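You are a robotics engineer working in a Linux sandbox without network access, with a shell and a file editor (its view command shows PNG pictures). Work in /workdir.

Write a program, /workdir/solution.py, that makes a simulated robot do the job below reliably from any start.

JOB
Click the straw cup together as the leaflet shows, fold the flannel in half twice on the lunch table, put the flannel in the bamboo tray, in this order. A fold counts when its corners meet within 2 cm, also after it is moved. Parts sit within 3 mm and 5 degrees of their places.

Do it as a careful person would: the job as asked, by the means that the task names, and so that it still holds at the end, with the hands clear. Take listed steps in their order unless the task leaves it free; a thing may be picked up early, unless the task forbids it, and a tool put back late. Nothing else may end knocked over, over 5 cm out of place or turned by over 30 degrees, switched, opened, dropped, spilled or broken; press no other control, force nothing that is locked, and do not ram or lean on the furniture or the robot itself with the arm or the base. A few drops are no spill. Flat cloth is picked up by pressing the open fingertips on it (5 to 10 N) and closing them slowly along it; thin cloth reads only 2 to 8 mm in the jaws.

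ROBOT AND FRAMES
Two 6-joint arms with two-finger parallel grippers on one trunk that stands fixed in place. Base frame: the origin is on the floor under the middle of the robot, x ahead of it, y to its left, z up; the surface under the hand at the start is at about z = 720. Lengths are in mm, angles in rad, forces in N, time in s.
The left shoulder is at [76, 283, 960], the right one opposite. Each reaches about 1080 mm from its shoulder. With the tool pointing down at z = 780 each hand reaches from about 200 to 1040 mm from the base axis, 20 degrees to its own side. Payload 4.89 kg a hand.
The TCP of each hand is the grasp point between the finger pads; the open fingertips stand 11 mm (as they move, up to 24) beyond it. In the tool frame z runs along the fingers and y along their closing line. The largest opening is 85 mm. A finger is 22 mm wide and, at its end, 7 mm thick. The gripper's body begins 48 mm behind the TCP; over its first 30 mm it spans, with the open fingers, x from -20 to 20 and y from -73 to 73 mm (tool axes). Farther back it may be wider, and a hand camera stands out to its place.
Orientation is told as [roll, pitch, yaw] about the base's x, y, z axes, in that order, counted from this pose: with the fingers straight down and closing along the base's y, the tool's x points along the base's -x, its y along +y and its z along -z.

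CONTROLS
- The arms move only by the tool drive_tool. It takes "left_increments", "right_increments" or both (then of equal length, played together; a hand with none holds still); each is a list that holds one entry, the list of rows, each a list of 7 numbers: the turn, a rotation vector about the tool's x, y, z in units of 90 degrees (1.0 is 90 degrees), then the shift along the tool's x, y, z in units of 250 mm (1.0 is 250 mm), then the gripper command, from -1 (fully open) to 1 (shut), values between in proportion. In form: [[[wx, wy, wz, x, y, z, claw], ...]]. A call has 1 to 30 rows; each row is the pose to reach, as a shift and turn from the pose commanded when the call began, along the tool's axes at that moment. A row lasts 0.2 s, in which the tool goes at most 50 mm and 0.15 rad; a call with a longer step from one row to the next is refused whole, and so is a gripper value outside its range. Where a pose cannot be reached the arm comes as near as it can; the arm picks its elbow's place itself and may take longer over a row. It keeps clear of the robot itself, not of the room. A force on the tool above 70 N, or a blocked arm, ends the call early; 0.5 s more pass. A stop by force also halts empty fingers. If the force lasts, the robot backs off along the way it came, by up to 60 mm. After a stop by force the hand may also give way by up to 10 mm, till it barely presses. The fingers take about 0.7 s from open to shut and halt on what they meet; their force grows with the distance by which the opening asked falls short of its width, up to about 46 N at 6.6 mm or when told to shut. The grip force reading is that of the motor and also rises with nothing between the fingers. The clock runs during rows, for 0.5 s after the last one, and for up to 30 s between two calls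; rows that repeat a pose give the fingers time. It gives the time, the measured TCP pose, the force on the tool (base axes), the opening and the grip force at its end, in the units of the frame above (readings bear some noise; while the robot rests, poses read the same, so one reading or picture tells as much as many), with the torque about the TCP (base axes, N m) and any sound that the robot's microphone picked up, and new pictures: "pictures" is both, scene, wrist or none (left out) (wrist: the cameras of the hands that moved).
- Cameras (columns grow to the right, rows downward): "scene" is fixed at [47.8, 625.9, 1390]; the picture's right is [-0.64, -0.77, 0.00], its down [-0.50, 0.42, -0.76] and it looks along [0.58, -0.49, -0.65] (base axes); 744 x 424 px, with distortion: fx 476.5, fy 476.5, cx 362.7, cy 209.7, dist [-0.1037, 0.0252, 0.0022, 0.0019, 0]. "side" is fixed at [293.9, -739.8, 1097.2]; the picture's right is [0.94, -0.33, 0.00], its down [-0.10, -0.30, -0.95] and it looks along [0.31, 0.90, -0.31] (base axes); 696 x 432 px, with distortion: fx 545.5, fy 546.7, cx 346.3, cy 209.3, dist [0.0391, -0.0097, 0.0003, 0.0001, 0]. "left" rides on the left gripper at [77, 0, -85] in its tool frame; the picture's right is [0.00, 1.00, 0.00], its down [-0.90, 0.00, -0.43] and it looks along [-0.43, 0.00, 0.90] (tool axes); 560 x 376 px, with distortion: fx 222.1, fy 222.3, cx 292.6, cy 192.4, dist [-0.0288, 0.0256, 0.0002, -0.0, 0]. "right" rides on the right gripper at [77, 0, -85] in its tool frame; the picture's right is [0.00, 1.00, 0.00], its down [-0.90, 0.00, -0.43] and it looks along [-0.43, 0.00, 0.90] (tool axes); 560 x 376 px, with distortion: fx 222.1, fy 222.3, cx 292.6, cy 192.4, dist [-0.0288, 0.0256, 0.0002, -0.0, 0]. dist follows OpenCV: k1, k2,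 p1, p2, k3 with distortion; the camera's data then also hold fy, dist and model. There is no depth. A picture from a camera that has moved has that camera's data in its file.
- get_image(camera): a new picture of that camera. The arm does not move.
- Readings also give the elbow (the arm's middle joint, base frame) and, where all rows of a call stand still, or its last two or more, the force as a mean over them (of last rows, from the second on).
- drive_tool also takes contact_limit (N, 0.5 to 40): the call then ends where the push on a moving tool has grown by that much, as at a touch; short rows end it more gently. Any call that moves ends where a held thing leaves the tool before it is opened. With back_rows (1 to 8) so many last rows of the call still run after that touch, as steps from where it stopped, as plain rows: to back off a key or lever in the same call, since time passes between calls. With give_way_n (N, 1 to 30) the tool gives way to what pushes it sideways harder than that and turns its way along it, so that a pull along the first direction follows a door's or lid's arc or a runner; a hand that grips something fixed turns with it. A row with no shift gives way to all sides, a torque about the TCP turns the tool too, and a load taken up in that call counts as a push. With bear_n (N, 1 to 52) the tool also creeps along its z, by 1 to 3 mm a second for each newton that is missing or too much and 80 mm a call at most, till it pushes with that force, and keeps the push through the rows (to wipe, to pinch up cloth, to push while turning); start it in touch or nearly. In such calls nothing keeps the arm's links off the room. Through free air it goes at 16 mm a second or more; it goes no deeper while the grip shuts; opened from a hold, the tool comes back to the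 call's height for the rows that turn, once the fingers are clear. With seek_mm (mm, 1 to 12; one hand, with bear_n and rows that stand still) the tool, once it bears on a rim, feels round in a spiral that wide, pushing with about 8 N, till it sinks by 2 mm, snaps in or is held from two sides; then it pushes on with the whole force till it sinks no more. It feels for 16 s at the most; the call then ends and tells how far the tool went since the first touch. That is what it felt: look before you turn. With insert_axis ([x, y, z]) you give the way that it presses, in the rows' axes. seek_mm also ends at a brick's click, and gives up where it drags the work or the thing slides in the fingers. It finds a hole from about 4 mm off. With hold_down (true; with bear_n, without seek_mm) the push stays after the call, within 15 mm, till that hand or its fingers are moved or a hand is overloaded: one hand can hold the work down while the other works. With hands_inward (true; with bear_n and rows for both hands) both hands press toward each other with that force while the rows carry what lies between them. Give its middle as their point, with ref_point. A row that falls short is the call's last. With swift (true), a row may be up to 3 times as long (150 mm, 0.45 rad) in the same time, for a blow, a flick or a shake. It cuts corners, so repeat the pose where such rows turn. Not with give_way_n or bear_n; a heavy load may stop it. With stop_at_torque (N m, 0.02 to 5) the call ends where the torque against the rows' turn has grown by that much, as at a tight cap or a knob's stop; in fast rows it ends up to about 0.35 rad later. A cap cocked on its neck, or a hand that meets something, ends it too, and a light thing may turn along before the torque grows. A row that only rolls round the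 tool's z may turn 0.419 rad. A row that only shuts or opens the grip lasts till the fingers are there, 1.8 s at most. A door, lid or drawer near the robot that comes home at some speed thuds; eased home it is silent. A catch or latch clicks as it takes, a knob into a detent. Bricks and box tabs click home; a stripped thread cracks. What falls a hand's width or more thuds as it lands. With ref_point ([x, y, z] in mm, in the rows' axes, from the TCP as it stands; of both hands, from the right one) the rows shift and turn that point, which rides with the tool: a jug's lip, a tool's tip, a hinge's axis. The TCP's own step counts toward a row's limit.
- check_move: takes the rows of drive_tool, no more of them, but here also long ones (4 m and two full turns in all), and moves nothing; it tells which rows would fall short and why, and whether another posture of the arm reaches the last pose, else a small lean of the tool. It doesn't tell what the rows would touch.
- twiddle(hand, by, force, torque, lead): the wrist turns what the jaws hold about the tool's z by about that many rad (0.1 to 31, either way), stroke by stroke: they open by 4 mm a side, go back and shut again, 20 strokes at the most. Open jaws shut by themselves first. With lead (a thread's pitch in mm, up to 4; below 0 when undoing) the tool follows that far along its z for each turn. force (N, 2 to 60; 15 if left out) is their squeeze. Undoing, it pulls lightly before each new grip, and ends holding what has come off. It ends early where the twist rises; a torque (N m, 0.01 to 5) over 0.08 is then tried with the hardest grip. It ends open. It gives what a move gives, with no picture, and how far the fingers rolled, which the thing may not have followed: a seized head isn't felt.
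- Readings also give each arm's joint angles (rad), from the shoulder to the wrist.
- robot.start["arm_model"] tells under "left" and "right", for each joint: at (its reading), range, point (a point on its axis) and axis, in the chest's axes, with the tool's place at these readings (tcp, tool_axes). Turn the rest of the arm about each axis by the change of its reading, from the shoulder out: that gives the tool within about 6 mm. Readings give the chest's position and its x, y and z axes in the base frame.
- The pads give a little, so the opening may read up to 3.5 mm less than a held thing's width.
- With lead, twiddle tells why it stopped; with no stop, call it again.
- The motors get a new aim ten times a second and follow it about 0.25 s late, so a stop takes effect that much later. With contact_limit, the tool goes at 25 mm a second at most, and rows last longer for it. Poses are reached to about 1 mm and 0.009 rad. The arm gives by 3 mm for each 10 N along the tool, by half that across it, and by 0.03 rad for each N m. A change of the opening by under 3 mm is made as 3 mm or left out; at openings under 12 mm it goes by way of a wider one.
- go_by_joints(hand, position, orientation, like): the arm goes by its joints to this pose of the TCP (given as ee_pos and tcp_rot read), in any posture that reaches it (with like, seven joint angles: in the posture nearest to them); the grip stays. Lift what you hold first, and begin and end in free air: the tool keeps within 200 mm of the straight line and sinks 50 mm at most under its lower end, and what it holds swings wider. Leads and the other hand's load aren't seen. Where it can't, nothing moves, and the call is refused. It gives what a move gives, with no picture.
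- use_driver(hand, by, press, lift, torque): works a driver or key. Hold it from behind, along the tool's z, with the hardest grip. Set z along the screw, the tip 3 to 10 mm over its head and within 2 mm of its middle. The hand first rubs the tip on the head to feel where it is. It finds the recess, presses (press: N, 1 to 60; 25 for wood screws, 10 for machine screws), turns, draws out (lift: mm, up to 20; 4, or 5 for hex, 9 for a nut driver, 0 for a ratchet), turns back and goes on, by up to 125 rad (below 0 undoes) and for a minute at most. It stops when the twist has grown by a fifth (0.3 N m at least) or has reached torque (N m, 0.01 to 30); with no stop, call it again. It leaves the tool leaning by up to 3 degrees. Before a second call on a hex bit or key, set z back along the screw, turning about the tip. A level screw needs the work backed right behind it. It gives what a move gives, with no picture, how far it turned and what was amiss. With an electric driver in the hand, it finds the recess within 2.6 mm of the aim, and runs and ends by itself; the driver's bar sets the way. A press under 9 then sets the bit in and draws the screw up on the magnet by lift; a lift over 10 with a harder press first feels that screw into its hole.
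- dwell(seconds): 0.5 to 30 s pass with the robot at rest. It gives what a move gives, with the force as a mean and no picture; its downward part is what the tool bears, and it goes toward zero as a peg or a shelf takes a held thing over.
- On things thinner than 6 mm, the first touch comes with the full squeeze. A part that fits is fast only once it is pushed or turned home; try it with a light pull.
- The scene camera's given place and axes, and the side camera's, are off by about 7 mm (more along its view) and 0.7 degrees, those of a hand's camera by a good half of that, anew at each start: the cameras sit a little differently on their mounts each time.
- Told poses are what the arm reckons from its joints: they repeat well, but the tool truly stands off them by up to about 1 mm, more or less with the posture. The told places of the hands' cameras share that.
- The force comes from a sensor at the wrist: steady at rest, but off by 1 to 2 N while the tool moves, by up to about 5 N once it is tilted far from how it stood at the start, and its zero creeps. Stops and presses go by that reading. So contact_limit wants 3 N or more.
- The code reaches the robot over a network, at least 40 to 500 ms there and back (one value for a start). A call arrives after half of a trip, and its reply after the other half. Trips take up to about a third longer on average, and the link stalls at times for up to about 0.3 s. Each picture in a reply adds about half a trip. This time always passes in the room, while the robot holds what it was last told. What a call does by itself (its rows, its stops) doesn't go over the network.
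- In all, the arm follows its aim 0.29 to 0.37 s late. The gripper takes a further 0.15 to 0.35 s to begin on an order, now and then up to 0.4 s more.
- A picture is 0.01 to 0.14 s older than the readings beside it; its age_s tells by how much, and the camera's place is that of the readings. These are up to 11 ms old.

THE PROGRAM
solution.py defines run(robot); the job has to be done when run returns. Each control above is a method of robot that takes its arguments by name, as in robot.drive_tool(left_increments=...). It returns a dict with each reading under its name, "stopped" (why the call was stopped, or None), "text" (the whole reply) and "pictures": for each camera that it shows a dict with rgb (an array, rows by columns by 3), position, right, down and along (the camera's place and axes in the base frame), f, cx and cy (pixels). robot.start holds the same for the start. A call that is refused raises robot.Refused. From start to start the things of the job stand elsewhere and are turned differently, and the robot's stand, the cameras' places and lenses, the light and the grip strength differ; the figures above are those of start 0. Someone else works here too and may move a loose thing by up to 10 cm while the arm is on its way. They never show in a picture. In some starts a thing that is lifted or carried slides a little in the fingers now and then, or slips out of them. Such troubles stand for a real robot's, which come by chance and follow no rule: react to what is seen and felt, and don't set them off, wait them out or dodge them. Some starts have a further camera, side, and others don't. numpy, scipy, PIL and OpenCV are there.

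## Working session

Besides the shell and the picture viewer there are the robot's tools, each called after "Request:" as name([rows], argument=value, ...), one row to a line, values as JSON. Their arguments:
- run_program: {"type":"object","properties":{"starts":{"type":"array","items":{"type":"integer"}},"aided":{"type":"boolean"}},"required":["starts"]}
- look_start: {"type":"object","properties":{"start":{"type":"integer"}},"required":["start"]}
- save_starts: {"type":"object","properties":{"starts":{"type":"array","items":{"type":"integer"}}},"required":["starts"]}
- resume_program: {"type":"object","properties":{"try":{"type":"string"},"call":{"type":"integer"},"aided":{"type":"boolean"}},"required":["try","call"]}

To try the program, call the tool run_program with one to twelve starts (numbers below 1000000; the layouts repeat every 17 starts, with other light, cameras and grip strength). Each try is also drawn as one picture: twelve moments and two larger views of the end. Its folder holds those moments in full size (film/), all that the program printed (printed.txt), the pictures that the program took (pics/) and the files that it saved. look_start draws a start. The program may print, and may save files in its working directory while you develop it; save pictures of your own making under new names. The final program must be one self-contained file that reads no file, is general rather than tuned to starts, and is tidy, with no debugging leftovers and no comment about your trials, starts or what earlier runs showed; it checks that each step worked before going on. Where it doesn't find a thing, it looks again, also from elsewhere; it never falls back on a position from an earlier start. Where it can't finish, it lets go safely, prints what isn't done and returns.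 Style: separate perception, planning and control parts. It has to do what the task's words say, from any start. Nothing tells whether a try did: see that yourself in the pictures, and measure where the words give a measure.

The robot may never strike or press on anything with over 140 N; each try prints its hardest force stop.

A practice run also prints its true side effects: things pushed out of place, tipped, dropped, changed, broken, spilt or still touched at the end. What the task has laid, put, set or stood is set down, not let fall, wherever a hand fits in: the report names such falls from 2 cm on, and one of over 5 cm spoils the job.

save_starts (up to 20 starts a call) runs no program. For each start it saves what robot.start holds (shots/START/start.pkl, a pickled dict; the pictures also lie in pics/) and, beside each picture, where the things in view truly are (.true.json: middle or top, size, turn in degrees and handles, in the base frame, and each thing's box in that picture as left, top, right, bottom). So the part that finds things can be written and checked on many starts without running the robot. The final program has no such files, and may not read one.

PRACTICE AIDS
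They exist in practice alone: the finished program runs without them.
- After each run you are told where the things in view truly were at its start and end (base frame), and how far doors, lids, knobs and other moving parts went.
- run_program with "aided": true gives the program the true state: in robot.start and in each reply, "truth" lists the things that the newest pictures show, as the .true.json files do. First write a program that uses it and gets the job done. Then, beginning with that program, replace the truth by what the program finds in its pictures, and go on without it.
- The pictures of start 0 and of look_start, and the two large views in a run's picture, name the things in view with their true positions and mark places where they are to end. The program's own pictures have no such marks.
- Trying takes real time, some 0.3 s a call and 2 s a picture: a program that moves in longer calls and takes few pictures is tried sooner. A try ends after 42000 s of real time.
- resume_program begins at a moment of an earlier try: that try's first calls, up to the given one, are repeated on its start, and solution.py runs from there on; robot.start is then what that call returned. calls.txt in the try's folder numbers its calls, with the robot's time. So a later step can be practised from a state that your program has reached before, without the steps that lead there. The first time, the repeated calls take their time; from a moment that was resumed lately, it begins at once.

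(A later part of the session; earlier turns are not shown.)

```bash
cd /workdir; cat src/a_head.py src/f_clothplan.py src/i_flannel.py src/j_run.py
```

```text
"""Assemble the straw cup, fold the flannel twice and put it in the bamboo tray.

Lengths are in mm and angles in degrees. x and y are those of the robot's base;
z is the height above the table top.
"""
import re
from collections import namedtuple
from dataclasses import dataclass, replace
from functools import partial
from itertools import combinations, product

import cv2
import numpy as np
from scipy.ndimage import map_coordinates
from scipy.optimize import least_squares
from scipy.spatial.transform import Rotation

# ---------------------------------------------------------------------------
# What is known of the robot and the things
# ---------------------------------------------------------------------------

TABLE_HEIGHT = 720.0
WIDE_OPEN = 85.0
CAMERA_PLACE = np.array([77.0, 0.0, -85.0])     # in the tool frame
SHOULDER_LEVEL, WRIST_LENGTH, WRIST_REACH = 240.0, 242.0, 897.0
GIVE = .3                                       # mm for each N along the tool
TRAVEL_LEVEL = 215.0
BOARD_SIDES, BOARD_THICKNESS = (165.0, 230.0), 8.0
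HANDLE_MIDDLE, HANDLE_TOP = 55.0, 72.0
STAND_TOP = 45.0
TRAY_SIDE, TRAY_RIM = 204.0, 18.0
CLOTH_SIDE = 292.0
CORNER_FLAP, FIRST_FLAP, SECOND_FLAP, SCOOP_DEPTH = 52.0, 40.0, 53.0, 81.0    # cloth that is taken between the fingers
FIRST_FOLD_AIM = {1: (-2.0, -2.0), -1: (5.0, 18.0)}
SECOND_FOLD_AIM = (-2.0, 8.0)
PIN2 = False
FIRST_FOLD_LEAN, SECOND_FOLD_LEAN = 35.0, 60.0
FOUR_LAYERS = 9.5
DRAG_LIFT = 35.0
CARRYING_LEAN, PIN = -10.0, .7
CLICK_FORCE, SEATING_FORCE, SIDEWAYS_FORCE = 52.0, 22.0, 14.0

X, Y, Z = np.eye(3)


@dataclass(frozen=True)
class Kind:
    """A round part of the cup."""
    name: str
    section: tuple      # closed outline (radius, height), outer wall first
    creases: tuple      # corners of the section that show as edges from above
    colours: tuple      # ranges: least and most hue, least and most saturation
    seat: float         # height of its foot in the finished cup
    entry: float        # height of its foot where it starts to engage
    grip_at: float      # height of the fingertips above its foot
    grip_width: float
    opening: float      # jaws before the grip
    hidden: float = 0   # height below which something else usually covers it
    clicks: bool = False
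    contrast: tuple = None      # for a pale part: the mix of red, green and blue in which it stands out
    coloured: float = 0         # height below which its upright wall takes on the table's colour

    @property
    def height(self):
        return max(h for _, h in self.section)

    @property
    def radius(self):
        return max(r for r, _ in self.section)


HOLDER = Kind('holder', ((0, 0), (34, 0), (34, 46), (30.5, 46), (30.5, 8), (0, 8)), (2, 3),
              ((150, 186, .2, 1),), seat=0, entry=0, grip_at=44, grip_width=6, opening=44, hidden=14)
LINER = Kind('liner', ((0, 0), (30, 0), (30, 90), (27.5, 90), (27.5, 3), (0, 3)), (2, 3),
             ((0, 360, 0, .27),), seat=8, entry=46, grip_at=66, grip_width=60, opening=82, hidden=56,
             contrast=(0, 0, 1), coloured=89)
BAND = Kind('band', ((30.5, 0), (33.5, 0), (33.5, 14), (30.5, 14)), (),
            ((250, 320, .16, 1),), seat=46, entry=98, grip_at=3, grip_width=67, opening=85)
LID = Kind('lid', ((4.5, 0), (33, 0), (33, 14), (11, 14), (11, 28), (4.5, 28)), (5,),
           ((45, 66, .45, 1), (41, 66, .6, 1), (38, 66, .78, 1)),
           seat=89, entry=98, grip_at=15.5, grip_width=22, opening=48, clicks=True)
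STRAW = Kind('straw', ((0, 0), (4, 0), (4, 100), (8, 100), (8, 114), (4, 114), (4, 124), (0, 124)), (),
             ((186, 225, .2, 1),), seat=17, entry=117, grip_at=101, grip_width=16, opening=38, hidden=42,
             contrast=(-1, 0, 1), coloured=100)
MOUTHPIECE = Kind('mouthpiece', ((0, 0), (7.4, 0), (7.4, 16), (4.5, 30), (0, 30)), (),
                  ((322, 368, .2, 1),), seat=131, entry=141, grip_at=2.5, grip_width=15, opening=38, clicks=True)
COVER = Kind('cover', ((0, 0), (14.5, 0), (14.5, 65), (12, 68), (0, 68)), (),
             ((68, 125, .25, 1),), seat=101, entry=117, grip_at=40, grip_width=29, opening=52, clicks=True)
PARTS = (LINER, BAND, LID, STRAW, MOUTHPIECE, COVER)    # in the leaflet's order


class Trouble(Exception):
    """A step cannot be finished."""


# ---------------------------------------------------------------------------
# Geometry
# ---------------------------------------------------------------------------

def unit(v):
    v = np.asarray(v, float)
    return v / np.maximum(np.linalg.norm(v, axis=-1, keepdims=True), 1e-9)


def distance(a, b):
    """Distance as seen from above."""
    return float(np.hypot(a[0] - b[0], a[1] - b[1]))


def at(point, z):
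    return np.array([point[0], point[1], z], float)


def heading(v):
    return float(np.degrees(np.arctan2(v[1], v[0])))


def towards(angle):
    return np.array([np.cos(np.radians(angle)), np.sin(np.radians(angle)), 0.0])


def wrap(angle, period=360):
    return (angle + period / 2) % period - period / 2


def turn(axis, angle):
    return Rotation.from_rotvec(unit(axis) * np.radians(angle)).as_matrix()


def angle_between(a, b):
    return float(np.degrees(np.arccos(np.clip(unit(a) @ unit(b), -1, 1))))


def frame_on(axis):
    """Axes (as columns) whose third is the given one."""
    first = unit(np.cross(Y if abs(axis[1]) < .9 else X, axis))
    return np.column_stack([first, np.cross(axis, first), axis])


def pointing_down(yaw):
    """Tool axes with the fingers down; the camera is on the side of -towards(yaw)."""
    return turn(Z, yaw) @ np.diag([-1.0, 1.0, -1.0])


def leaned(axes, side, angle):
    """The tool axes with the wrist leaned toward a side."""
    return turn(np.cross(Z, side), angle) @ axes


def finger_reach(gap):
    """How far the fingertips stand beyond the TCP at this opening."""
    return 24 - 57.15 * (1 - np.sqrt(1 - (gap / 114.3 - .103) ** 2))


def hand_boxes(gap):
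    """Boxes (low corner, high corner) in the tool frame that cover camera, body, knuckles and fingers."""
    half, tip = gap / 2, finger_reach(gap)
    boxes = [((35, -28, -125), (105, 28, -72)),
             ((-40, -64, -170), (40, 64, -78)),
             ((-20, -half - 31, -78), (20, half + 31, -48))]
    for low, high, width, start, end in ((0, 9, 11, tip - 22, tip), (0, 15, 12, tip - 40, tip - 22),
                                         (0, 31, 20, -48, tip - 40)):
        boxes += [((-width, half + low, start), (width, half + high, end)),
                  ((-width, -half - high, start), (width, -half - low, end))]
    return np.array(boxes, float)


def box_corners(boxes):
    return boxes[:, :1] + np.array(list(product((0, 1), repeat=3))) * (boxes[:, 1:] - boxes[:, :1])


@dataclass(frozen=True)
class Body:
    """A part at a place: the middle of its foot and the direction of its axis."""
    kind: Kind
    foot: np.ndarray
    axis: np.ndarray

    def point(self, height):
        return self.foot + self.axis * height

    @property
    def middle(self):
        return self.point(self.kind.height / 2)

    @property
    def tilt(self):
        return angle_between(self.axis, Z)

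    @property
    def lying(self):
        return self.tilt > 40

    @property
    def lowest_seen(self):
        """Its height from which on nothing is likely to cover it."""
        return 0 if self.lying else self.kind.hidden

    def surface(self, spacing=5.0, lowest=0.0):
        """Points spread over its walls."""
        rings, section = [], np.array(self.kind.section, float)
        for a, b in zip(section, np.roll(section, -1, 0)):
            count = int(np.ceil(np.linalg.norm(b - a) / spacing))
            for r, h in a + np.outer((np.arange(count) + .5) / count, b - a):
                if h >= lowest:
                    t = np.linspace(0, 2 * np.pi, max(6, int(2 * np.pi * r / spacing)), endpoint=False)
                    rings.append(np.column_stack([r * np.cos(t), r * np.sin(t), np.full(len(t), h)]))
        return self.foot + np.vstack(rings) @ frame_on(self.axis).T

    def coloured_surface(self, spacing, lowest):
        return self.surface(spacing, lowest if self.lying else max(lowest, self.kind.coloured))

    def carried(self, origin, axes):
        """The body, given in a frame, in the coordinates that the frame is given in."""
        return Body(self.kind, origin + axes @ self.foot, axes @ self.axis)

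    def seen_from(self, origin, axes):
        return Body(self.kind, (self.foot - origin) @ axes, self.axis @ axes)


# ---------------------------------------------------------------------------
# Planning: the flannel
# ---------------------------------------------------------------------------

def fingertips_at(place, axes, gap, side=None):
    """The pose that puts the middle of the fingertips, or the pad of the finger on one side, at a place."""
    if side is not None:
        place = place - axes[:, 1] * np.sign(axes[:, 1] @ side) * gap / 2
    return Way(place - axes[:, 2] * finger_reach(gap), axes)


@dataclass
class Pinch:
    """Open fingers for the cloth: the inner one pins it at a spot, the outer one turns its edge up."""
    spot: np.ndarray
    outward: np.ndarray
    yaw: float
    opening: float
    thickness: float    # by how much the inner finger is likely to stand higher
    lean: float = 30.0  # the most that the wrist leans

    def turned(self, angle):
        return replace(self, outward=turn(Z, angle) @ self.outward, yaw=self.yaw + angle)

    def leaning(self, place, lean, gap):
        """The hand with the inner fingertip at a place and the wrist leaned outward."""
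        return fingertips_at(place, leaned(pointing_down(self.yaw), self.outward, lean), gap, -self.outward)

    def pose(self, inner, outer, gap):
        """The hand with its fingertips at these heights, as far as a moderate lean allows."""
        lean = np.degrees(np.arcsin(np.clip((inner - outer) / (gap + 7), -1, 1))).clip(-self.lean, self.lean)
        return self.leaning(at(self.spot, inner), lean, gap)

    def closing(self, inner, outer):
        """Rows that shut the fingers with their tips kept at these heights.

        They go slowly, so that the inner one stays on its spot however much they lag behind the arm.
        """
        steps = int(self.opening / 3.2)
        asked = np.repeat(np.linspace(self.opening, 0, steps + 1), 2)
        actual = self.opening * (1 - (np.arange(len(asked)) - 1.5) / (2 * steps))
        return [self.pose(inner, outer, gap)._replace(opening=order)
                for order, gap in zip(asked, actual.clip(min(self.thickness, 11), self.opening))]

    def opening_up(self, place, lean, gap, opening):
        """Rows that open the fingers with the inner one kept at a place."""
        asked = list(np.linspace(gap + 4, opening, 5)) + [opening] * 2
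        return [self.leaning(place + .05 * i * Z, lean, actual)._replace(opening=order)
                for i, (order, actual) in enumerate(zip(asked, [gap] + asked))]

    def letting_go(self, place):
        """The ways that leave the cloth at a place."""
        return (self.opening_up(place, CARRYING_LEAN, 12, 70)
                + [self.leaning(place + 50 * Z, CARRYING_LEAN, 70)])


def corner_pinch(tips, centre, side, base):
    """Along the diagonal of the right (side -1) or left (1) one of two corners.

    Of the two ways to hold the hand, it takes the one that leaves the corner untwisted when the cloth is laid.
    """
    tip = tips[side > 0]
    inward = unit(tip.inward + unit(centre - tip.place))
    hem_is_far = np.cross(tips[1].place - tips[0].place, centre - tips[0].place)[2] > 0
    yaw = heading(inward) + 90 * side * (1 if hem_is_far else -1)
    if abs(wrap(yaw - heading(tip.place - base))) > 155:
        yaw += 180
    return Pinch(tip.place + CORNER_FLAP * inward, -inward, yaw, CORNER_FLAP + 22, thickness=5)


def laying_ways(scene, y, side):
    """One hand's way to lower the hanging cloth past the table's edge and draw it flat onto the top.

    side is 1 for the left hand and -1 for the right one.
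    """
    course = ((-20, 330, 90, 0), (-20, 210, 90, 0), (75, 180, 80, 0), (195, 100, 65, 0),
              (280, 65, 50, 0), (340, 58, 45, 0), (328, 34, 45, 8))
    return [Way(np.array([scene.edge + ahead, y - side * slack, z]), pointing_down(-side * yaw))
            for ahead, z, yaw, slack in course]


def smoothing_ways(held, side):
    """From the end of the laying: the fingers open, and the inner one strokes the corner out flat."""
    outward = towards(45 * side)
    return ([Way(held.place + (8 + i) * outward, None, 24) for i in range(3)]
            + [Way(held.place + away * outward + up * Z) for away, up in ((20, -2.5), (55, -2.5), (60, 90))])


class Fold:
    """One hand's part in a fold that brings a place on the cloth's edge to a goal.

    The fingers take a flap there, at a slant to the fold's direction. At the goal the wrist leans onward
    and the inner finger slides out from under the flap, so that it drops flat.
    """

    def __init__(self, start, goal, flap, slant, thickness, wanted_yaw, lean):
        outward, self.onward = towards(heading(start - goal) + slant), towards(heading(goal - start) - slant)
        self.pinch = Pinch(start - flap * outward, outward, nearest_yaw(outward, wanted_yaw), flap + 12, thickness, 7)
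        self.end = at(goal - flap * self.onward, 14 + 1.4 * thickness)
        self.flap, self.spin, self.lean = flap, -2 * slant, lean

    def over(self):
        ways = []
        for t in np.linspace(0, 1, 9)[1:]:
            place = self.pinch.spot + (self.end - self.pinch.spot) * (1 - np.cos(np.pi * t)) / 2
            z = self.end[2] + 8 * (1 - t) + 53 * np.sin(np.pi * t)
            lean = self.pinch.lean - (self.pinch.lean + self.lean) * min(1, 1.3 * t)
            ways.append(self.pinch.turned(self.spin * t).leaning(at(place, z), lean, 10))
        return ways

    def out(self):
        hand = self.pinch.turned(self.spin)
        return hand.opening_up(self.end, -self.lean, 10, 42) + [
            hand.leaning(self.end + away * self.flap * self.onward + up * Z, -share * self.lean, 42)
            for away, up, share in ((.55, 3, 1), (1.2, 14, .83), (1.3, 100, .5))]


class PinnedFold(Fold):
    """At the goal the rear finger pins the cloth while the front one lets the flap drop."""

    def __init__(self, start, goal, flap, slant, thickness, wanted_yaw, lean):
        super().__init__(start, goal, flap, slant, thickness, wanted_yaw, -12)
        self.end[2] = 3 + 1.5 * thickness

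    def over(self):
        ways = []
        for t in np.linspace(0, 1, 9)[1:]:
            place = self.pinch.spot + (self.end - self.pinch.spot) * (1 - np.cos(np.pi * t)) / 2
            z = self.end[2] + 20 - 8 * t + 53 * np.sin(np.pi * t)
            ways.append(self.pinch.turned(self.spin * t).leaning(at(place, z), 7 + 5 * t, self.pinch.thickness))
        return ways

    def out(self):
        gap, wide = self.pinch.thickness, self.flap + 12
        hand, pin = replace(self.pinch.turned(self.spin), outward=self.onward), self.end - gap * self.onward
        asked = np.r_[0, 0, 0, np.arange(gap + 3.5, wide, 3.5), wide, wide]
        lift = np.r_[6, 2, np.zeros(len(asked) - 2)]
        rows = [hand.leaning(pin + z * Z, -12, max(actual, gap))._replace(opening=order)
                for order, actual, z in zip(asked, np.r_[0, asked], lift)]
        return rows + [hand.leaning(pin + away * self.flap * self.onward + up * Z, -12, wide)
                       for away, up in ((0, 11 + 1.2 * gap), (.9, 13 + 1.2 * gap), (.9, 90))]


def aimed(corners, place, aim):
    """A place shifted by an aim: toward the robot and to the left, along the cloth's sides."""
    leftward = unit(corners[0] - corners[1])
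    return place + aim[0] * np.cross(Z, leftward) + aim[1] * leftward


def first_fold(corners, side):
    """For the left (side 1) or the right (-1) hand: the far hem goes onto the near one."""
    near, far = (corners[0], corners[3]) if side > 0 else (corners[1], corners[2])
    return PinnedFold(far, aimed(corners, near, FIRST_FOLD_AIM[side]), FIRST_FLAP, side * 45, 4, -70 * side, FIRST_FOLD_LEAN)


def second_fold(corners):
    """The strip's right end goes onto its left end."""
    left, right = (aimed(corners, corner, (-50, 0)) for corner in corners[:2])
    return (PinnedFold if PIN2 else Fold)(right, aimed(corners, left, SECOND_FOLD_AIM), SECOND_FLAP, 0, 8, 0, SECOND_FOLD_LEAN)


def corner_scoop(patch, open_corner):
    """The scoop along the packet's diagonal at the corner where the flannel's four corners meet."""
    facing = heading(open_corner - patch.centre)
    outward = towards(facing + wrap(patch.heading + 45 - facing, 90))
    reach = patch.border @ outward
    tip = patch.border[reach > reach.max() - 16].mean(0)
    spot = tip + (reach.max() - tip @ outward - SCOOP_DEPTH) * outward
    return Pinch(spot, outward, nearest_yaw(outward, 0), WIDE_OPEN, thickness=18)


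def lies_in(patch, tray):
    return np.abs((patch.border - tray.centre) @ turn(Z, tray.heading))[:, :2].max() < TRAY_SIDE / 2 + 15


def drag_to_tray(scoop, z, packet_centre, tray):
    """The way that draws the packet, corner first, along a diagonal into the tray; the way out; the corner's place."""
    start, facing = at(scoop.spot, 0), heading(scoop.outward)
    course = heading(tray.centre - packet_centre)
    arrival = course + wrap(tray.heading + 45 - course, 90)
    end = at(tray.centre, 0) + turn(Z, arrival - facing) @ (start - packet_centre)
    lead = distance(start, end) / 2.5
    knots = np.array([start, start + lead * towards((course + facing) / 2), end - lead * towards(arrival), end])
    drag = []
    for t in np.linspace(0, 1, 13)[1:]:
        place = np.array([(1 - t) ** 3, 3 * (1 - t) ** 2 * t, 3 * (1 - t) * t ** 2, t ** 3]) @ knots
        lift = min(DRAG_LIFT, 25 + 1.5 * distance(place, start), 9 + distance(place, end))
        turned = scoop.turned(wrap(arrival - facing) * min(1, 1.25 * t))
        drag.append(turned.leaning(at(place, z + lift), CARRYING_LEAN, 16))
    return drag, turned.letting_go(at(end, z + 9)), end + SCOOP_DEPTH * towards(arrival)


# ---------------------------------------------------------------------------
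# The job: the flannel
# ---------------------------------------------------------------------------

class FlannelJob:
    """Both hands spread the flannel and fold it once; the left one folds it again and takes it to the tray."""

    def __init__(self, rig, scene):
        self.rig, self.scene, self.left, self.right = rig, scene, rig.left, rig.right
        self.sides = {rig.left: 1, rig.right: -1}
        self.patch = None           # the flannel as last seen
        self.laid = False           # once it has been, its near hem is the one that hung free
        self.open_corner = None     # where its four corners lie once it is folded

    def spot(self, ahead, aside=0.0, z=0.0):
        """A place counted from the table's edge and the middle of the free strip."""
        return np.array([self.scene.edge + ahead, self.scene.cloth_line + aside, z])

    def park(self, arm):
        side = self.sides[arm]
        place = self.spot(200, 320, 250) if arm is self.left else self.spot(170, -440, 260)
        if side * (arm.aim.place[1] - place[1]) < -30 or arm.aim.place[2] < TRAVEL_LEVEL:
            arm.go(*arm.over_to(Way(place, pointing_down(0), WIDE_OPEN)))

    def look_down(self, arm, place, height):
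        self.park(self.right if arm is self.left else self.left)
        return arm.look(*arm.over_to(camera_on(place, height, arm.base), 150))

    def observe(self, arm, near, level=3.0, height=420.0):
        """Find the whole flannel, from above; level is how high its outline lies."""
        for shift in (0, 0, 0, 200 * Y, -400 * Y):
            patch = find_flannel(self.look_down(arm, near + shift, height), self.scene.edge, level)
            if patch and patch.whole:
                self.patch = patch
                return patch
            near, height = patch.centre if patch else near + shift, min(height + 35, 470)
        raise Trouble('the flannel is not to be seen as a whole')

    def feel_heights(self, arm, pinch):
        """Touch down with one fingertip after the other; gives the heights of the inner and the outer one."""
        def touch(inner, outer):
            start = replace(pinch, lean=30).pose(inner, outer, pinch.opening)
            arm.go(start._replace(opening=pinch.opening), step=10)
            if not arm.touch(start.place - 35 * Z, 3.5, step=3):
                raise Trouble('the fingers met nothing where the flannel should be')
            return np.array([inner, outer]) + arm.tcp[2] - start.place[2]

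        inner, _ = touch(pinch.thickness + 14, 22)
        _, outer = touch(inner + 14, min(inner - pinch.thickness, 5) + 6)
        return inner, outer

    def find_footing(self, arm, pinch, steps):
        """Feel the heights; where the outer finger lands on the board or on the cloth, step off it."""
        inner, outer = self.feel_heights(arm, pinch)
        for _ in range(steps):
            if outer > 2.5:
                arm.shift(15 * Z)
                if self.scene.inset(pinch.spot + (pinch.opening + 7) * pinch.outward)[0] > -15:
                    pinch.opening -= 6
                else:
                    pinch.spot = pinch.spot + 7 * pinch.outward
                inner, outer = self.feel_heights(arm, pinch)
        if steps and outer > 2.5:
            raise Trouble('the outer finger does not get down to the table')
        return inner, outer

    def pinch(self, pinches, force=10.0, steps=2):
        """Set the open fingers on the cloth and close them along it; gives the height of the cloth's top."""
        drive = self.rig.drive
        drive({arm: arm.over_to(p.pose(p.thickness + 30, 38, p.opening)._replace(opening=p.opening), 130)
               for arm, p in pinches.items()})
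        heights = {arm: self.find_footing(arm, p, steps) for arm, p in pinches.items()}
        drive({arm: pinches[arm].closing(inner - GIVE * force - PIN, outer - GIVE * force)
               for arm, (inner, outer) in heights.items()}, hold=1, lenient=True)
        drive({arm: [Way(arm.aim.place + 15 * Z)] for arm in pinches}, step=10)
        self.check_hold(*pinches)
        return max(inner for inner, _ in heights.values())

    @staticmethod
    def check_hold(*arms):
        if min(arm.gap for arm in arms) < .6:
            raise Trouble('the flannel is not between the fingers')

    def slide(self, start, goal, spin=0.0):
        """Push the cloth over the table under the open fingertips."""
        arm = self.left
        arm.go(*arm.over_to(Way(at(start, 75), pointing_down(70), WIDE_OPEN)))
        if not arm.touch(at(start, 8), 4):
            raise Trouble('the fingers met nothing where the flannel should be')
        z = arm.tcp[2] - 1.5
        arm.go(Way(at(start, z)), Way(at(goal, z), pointing_down(70 + spin)), Way(at(goal, z + 4)), step=20)
        arm.shift(50 * Z)

    def corners_to_lift(self):
        """Two neighbouring corners, the right one first, after bringing them within reach of both hands."""
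        goal = self.spot(180, -15)
        for remaining in (2, 1, 0):
            pairs = self.patch.corner_pairs(-X if self.laid else X)
            if not pairs:
                raise Trouble('the flannel shows no two corners')
            right, left = sorted(pairs[0], key=lambda tip: tip.place[1])
            askew = heading(left.place - right.place) - 90
            if not remaining or abs(askew) < 50 and distance(self.patch.centre, goal) < 90:
                return right, left
            self.slide(self.patch.centre, goal, np.clip(-askew, -45, 45))
            self.observe(self.left, goal + 25 * X, height=360)

    def lay_out(self):
        """Lift the flannel by two corners, let it hang out and draw it flat onto the table."""
        drive = self.rig.drive
        tips = self.corners_to_lift()
        self.park(self.left)
        for arm in (self.right, self.left):
            self.pinch({arm: corner_pinch(tips, self.patch.centre, self.sides[arm], arm.base)}, 9, steps=0)
        drive({arm: [Way(at(arm.aim.place, 160), pointing_down(arm.yaw)),
                     Way(self.spot(155, side * 95 + 12, 350), pointing_down(-70 * side))]
               for arm, side in self.sides.items()}, step=35)
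        drive({arm: [Way(self.spot(155, side * 165 + 12, 350))] for arm, side in self.sides.items()},
              step=3, contact_limit=3)
        self.check_hold(*self.sides)
        drive({arm: laying_ways(self.scene, arm.tcp[1] - 3 * side, side) for arm, side in self.sides.items()}, step=28)
        drive({arm: smoothing_ways(arm.aim, side) for arm, side in self.sides.items()}, step=20)
        self.laid = True

    def spread(self):
        self.observe(self.left, self.patch.centre if self.patch else self.spot(250, 140))
        self.lay_out()
        patch = self.observe(self.right, self.spot(245))
        if patch.area < .92 * CLOTH_SIDE ** 2 or np.abs(patch.sides() - CLOTH_SIDE).max() > 25 or patch.raggedness() > 22:
            raise Trouble('the flannel does not lie flat')

    def turn_over(self, folds):
        """Carry out the hands' parts in a fold."""
        self.pinch({arm: fold.pinch for arm, fold in folds.items()}, 11)
        for arm, fold in folds.items():
            while fold.lean > 10 and not arm.can_reach(*fold.over()[3::2], *fold.out()[-3:]):
                fold.lean -= 10
        self.rig.drive({arm: fold.over() for arm, fold in folds.items()}, step=20)
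        self.check_hold(*folds)
        self.rig.drive({arm: fold.out() for arm, fold in folds.items()}, step=20)

    def fold_once(self):
        """Carry the far hem over onto the near one."""
        corners = self.patch.corners()
        self.turn_over({arm: first_fold(corners, side) for arm, side in self.sides.items()})
        near, right, far, left = self.observe(self.right, self.spot(165), 7, 330).sides()
        if max(abs(near - CLOTH_SIDE), abs(far - CLOTH_SIDE)) > 30 or max(abs(right - 138), abs(left - 138)) > 32:
            raise Trouble('the halves of the flannel do not lie on each other')

    def fold_again(self):
        """Carry the strip's right end over onto its left end."""
        corners = self.patch.corners()
        self.park(self.right)
        self.turn_over({self.left: second_fold(corners)})
        self.open_corner = corners[0]
        packet = self.observe(self.right, corners[0] + 45 * (X - Y), 12, 300)
        if np.abs(packet.sides() - 152).max() > 30:
            raise Trouble('the quarters of the flannel do not lie on each other')

    def fold(self):
        persist(self.rig, self.spread, 4)
        self.fold_once()
        self.fold_again()

    def find_tray(self):
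        near = self.spot(235, 350, TRAY_RIM)
        for shift, height in ((0, 400), (-60 * X, 440), (80 * Y + 60 * X, 440)):
            view = self.look_down(self.left, near + shift, height)
            tray = find_rectangle([view], (TRAY_SIDE,) * 2, near, 180)
            if tray:
                return tray
        raise Trouble('the tray is nowhere to be seen')

    def scoop_up(self):
        """Get all four layers of the packet's open corner between the fingers; gives the scoop and its level."""
        arm = self.left
        for remaining in (2, 1, 0):
            scoop = corner_scoop(self.patch, self.open_corner)
            level = self.pinch({arm: scoop}) - 1.5
            if arm.gap > FOUR_LAYERS or not remaining:
                return scoop, level
            arm.go(*scoop.letting_go(at(scoop.spot, level + 4)), step=20)
            self.observe(self.right, self.patch.centre, 12, 300)

    def put_in_tray(self):
        """Draw the packet by its open corner, so that the layers cannot shift there, into the tray."""
        arm = self.left
        tray = self.find_tray()
        for _ in range(2):
            scoop, level = self.scoop_up()
            drag, out, self.open_corner = drag_to_tray(scoop, level, self.patch.centre, tray)
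            arm.go(scoop.leaning(at(scoop.spot, level + 25), CARRYING_LEAN, 16), step=10)
            arm.go(*drag, step=22)
            arm.go(*out, step=20)
            goal, tray = tray.centre, self.find_tray()
            if lies_in(self.observe(arm, goal, 12, 300), tray):
                return
        raise Trouble('the flannel does not come to lie in the tray')


# ---------------------------------------------------------------------------
# The whole job
# ---------------------------------------------------------------------------

def run(robot):
    rig, scene = Rig(robot), Scene()
    lookout = Lookout(rig, scene)
    cup, flannel = CupJob(rig, scene, lookout), FlannelJob(rig, scene)
    steps = (('find the things', lookout.survey, 2, True),
             ('clear the holder out of the way', cup.clear_the_strip, 1, True),
             ('click the cup together', cup.assemble, 1, False),
             ('fold the flannel twice', flannel.fold, 2, True),
             ('put the flannel in the tray', flannel.put_in_tray, 2, True))
    rig.left.go(*rig.left.over_to(Way(np.array([560.0, 330, 335]), pointing_down(0), WIDE_OPEN)), lenient=True)
    for index, (name, step, tries, needed_later) in enumerate(steps):
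        try:
            persist(rig, step, tries)
        except Trouble as trouble:
            print(f'Not done: {name} ({trouble}).')
            if needed_later:
                for later in steps[index + 1:]:
                    print(f'Not done: {later[0]}.')
                return
```

```bash
cd /workdir; ls runs/029_start165/pics | head -40; cat runs/029_start165/log.txt | cut -c1-220 | sed -n 1,200p | grep -n -i "fold\|patch\|sides\|trouble\|feel\|held\|seen" | head -60; cat tmp/mont.py
```

```text
000_left.json
000_left.png
000_right.json
000_right.png
000_scene.json
000_scene.png
000_side.json
000_side.png
002_right.json
002_right.png
003_right.json
003_right.png
005_right.json
005_right.png
006_right.json
006_right.png
010_right.json
010_right.png
018_right.json
018_right.png
020_right.json
020_right.png
021_right.json
021_right.png
024_left.json
024_left.png
031_left.json
031_left.png
032_left.json
032_left.png
065_right.json
065_right.png
082_left.json
082_left.png
082_right.json
082_right.png
084_left.json
084_left.png
084_right.json
084_right.png
1:VAR 12 {'DRAG_LIFT': 120, 'PIN2': True, 'SECOND_FOLD_AIM': (-2, 2)}
32:<< find_flannel . Patch(whole True area 0.368 c [655.0, 254.0] hd -8.0 sides [232.0, 338.0, 61.0, 231.0] rag 61 corners [[596.0, 339.0], [481.0, 137.0], [802.0, 243.0], [823.0, 300.0]])
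33:<< observe  Patch(whole True area 0.368 c [655.0, 254.0] hd -8.0 sides [232.0, 338.0, 61.0, 231.0] rag 61 corners [[596.0, 339.0], [481.0, 137.0], [802.0, 243.0], [823.0, 300.0]])
34:   CLOTH seen [[550.0, 258.0, 3.0], [632.0, 183.0, 3.0], [820.0, 278.0, 3.0], [613.0, 352.0, 21.0]] open 0.37 top 55.0 c [645.0, 245.0] max 271
42:<< find_flannel . Patch(whole False area 0.397 c [584.0, 97.0] hd 43.3 sides [257.0, 104.0, 262.0, 218.0] rag 45 corners [[403.0, 96.0], [645.0, 6.0], [749.0, 16.0], [584.0, 219.0]])
44:<< find_flannel . Patch(whole True area 0.398 c [583.0, 96.0] hd 43.3 sides [247.0, 110.0, 265.0, 214.0] rag 33 corners [[409.0, 93.0], [640.0, 6.0], [750.0, 15.0], [582.0, 220.0]])
45:<< observe  Patch(whole True area 0.398 c [583.0, 96.0] hd 43.3 sides [247.0, 110.0, 265.0, 214.0] rag 33 corners [[409.0, 93.0], [640.0, 6.0], [750.0, 15.0], [582.0, 220.0]])
46:   CLOTH seen [[497.0, 159.0, 3.0], [512.0, 57.0, 3.0], [721.0, 20.0, 3.0], [585.0, 224.0, 3.0]] open 0.4 top 51.0 c [566.0, 94.0] max 264
51:>> feel_heights right .
56:<< feel_heights  (5.05, 0.34)
63:>> feel_heights left .
68:<< feel_heights  (4.25, -0.26)
84:<< find_flannel . Patch(whole True area 1.066 c [643.0, 90.0] hd 2.4 sides [300.0, 302.0, 302.0, 304.0] rag 8 corners [[481.0, 234.0], [502.0, -65.0], [804.0, -57.0], [785.0, 244.0]])
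85:<< observe  Patch(whole True area 1.066 c [643.0, 90.0] hd 2.4 sides [300.0, 302.0, 302.0, 304.0] rag 8 corners [[481.0, 234.0], [502.0, -65.0], [804.0, -57.0], [785.0, 244.0]])
86:   CLOTH seen [[489.0, 230.0, 3.0], [514.0, -62.0, 4.0], [800.0, -50.0, 3.0], [785.0, 239.0, 3.0]] open 1.0 top 11.0 c [647.0, 88.0] max 418
87:<< observe  Patch(whole True area 1.066 c [646.0, 90.0] hd 2.4 sides [300.0, 302.0, 302.0, 304.0] rag 8 corners [[484.0, 235.0], [504.0, -64.0], [806.0, -57.0], [788.0, 245.0]])
88:   CLOTH seen [[489.0, 230.0, 3.0], [514.0, -62.0, 4.0], [800.0, -50.0, 3.0], [785.0, 239.0, 3.0]] open 1.0 top 11.0 c [647.0, 88.0] max 418
89:>> fold_once
93:>> feel_heights left .
98:<< feel_heights  (4.84, -0.03)
99:>> feel_heights right .
104:<< feel_heights  (6.14, 0.67)
114:   CLOTH held [[492.0, 231.0, 3.0], [514.0, -62.0, 4.0], [780.0, -30.0, 20.0], [764.0, 216.0, 17.0]] open 0.97 top 28.0 c [648.0, 89.0] max 389
126:<< find_flannel . Patch(whole True area 0.519 c [573.0, 88.0] hd 4.1 sides [296.0, 148.0, 304.0, 149.0] rag 6 corners [[486.0, 231.0], [509.0, -64.0], [657.0, -59.0], [635.0, 244.0]])
127:<< observe  Patch(whole True area 0.519 c [573.0, 88.0] hd 4.1 sides [296.0, 148.0, 304.0, 149.0] rag 6 corners [[486.0, 231.0], [509.0, -64.0], [657.0, -59.0], [635.0, 244.0]])
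128:   CLOTH seen [[490.0, 228.0, 3.0], [516.0, -61.0, 4.0], [513.0, -30.0, 17.0], [498.0, 213.0, 23.0]] open 0.52 top 33.0 c [576.0, 88.0] max 290
129:>> fold_again
133:>> feel_heights left .
138:<< feel_heights  (7.07, 3.03)
140:>> feel_heights left .
145:<< feel_heights  (6.91, -0.28)
151:   CLOTH held [[490.0, 228.0, 3.0], [526.0, -31.0, 15.0], [510.0, -10.0, 37.0], [498.0, 213.0, 23.0]] open 0.46 top 51.0 c [575.0, 90.0] max 261
160:<< find_flannel . Patch(whole True area 0.243 c [564.0, 156.0] hd 3.6 sides [148.0, 178.0, 169.0, 104.0] rag 34 corners [[495.0, 226.0], [495.0, 79.0], [673.0, 92.0], [598.0, 243.0]])
161:<< observe  Patch(whole True area 0.243 c [564.0, 156.0] hd 3.6 sides [148.0, 178.0, 169.0, 104.0] rag 34 corners [[495.0, 226.0], [495.0, 79.0], [673.0, 92.0], [598.0, 243.0]])
162:   CLOTH seen [[492.0, 224.0, 3.0], [499.0, 221.0, 24.0], [499.0, 222.0, 14.0], [495.0, 215.0, 11.0]] open 0.26 top 58.0 c [570.0, 160.0] max 9
163:!! fold_again: the quarters of the flannel do not lie on each other
172:<< find_flannel . Patch(whole True area 0.236 c [561.0, 148.0] hd 7.1 sides [146.0, 175.0, 165.0, 98.0] rag 20 corners [[492.0, 219.0], [492.0, 73.0], [666.0, 89.0], [589.0, 235.0]])
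173:<< observe  Patch(whole True area 0.236 c [561.0, 148.0] hd 7.1 sides [146.0, 175.0, 165.0, 98.0] rag 20 corners [[492.0, 219.0], [492.0, 73.0], [666.0, 89.0], [589.0, 235.0]])
174:   CLOTH seen [[492.0, 224.0, 3.0], [499.0, 221.0, 24.0], [499.0, 222.0, 14.0], [495.0, 215.0, 11.0]] open 0.26 top 58.0 c [570.0, 160.0] max 9
180:>> feel_heights right .
185:<< feel_heights  (14.25, 0.08)
192:>> feel_heights left .
197:<< feel_heights  (14.05, -0.42)
import sys, cv2, numpy as np
def mont(files, out, cols, w=None):
    ims=[cv2.imread(f) if isinstance(f,str) else f for f in files]
    ims=[i for i in ims if i is not None]
    W=w or max(i.shape[1] for i in ims)
    ims=[cv2.resize(i,(W,int(i.shape[0]*W/i.shape[1])),interpolation=cv2.INTER_AREA if W<i.shape[1] else cv2.INTER_CUBIC) for i in ims]
    H=max(i.shape[0] for i in ims)
    rows=(len(ims)+cols-1)//cols
    M=np.zeros((rows*H,cols*W,3),np.uint8)
    for k,i in enumerate(ims):
        M[(k//cols)*H:(k//cols)*H+i.shape[0],(k%cols)*W:(k%cols+1)*W]=i
    cv2.imwrite(out,M)
if __name__=='__main__':
    mont(sys.argv[4:],sys.argv[1],int(sys.argv[2]),int(sys.argv[3]) or None)
```

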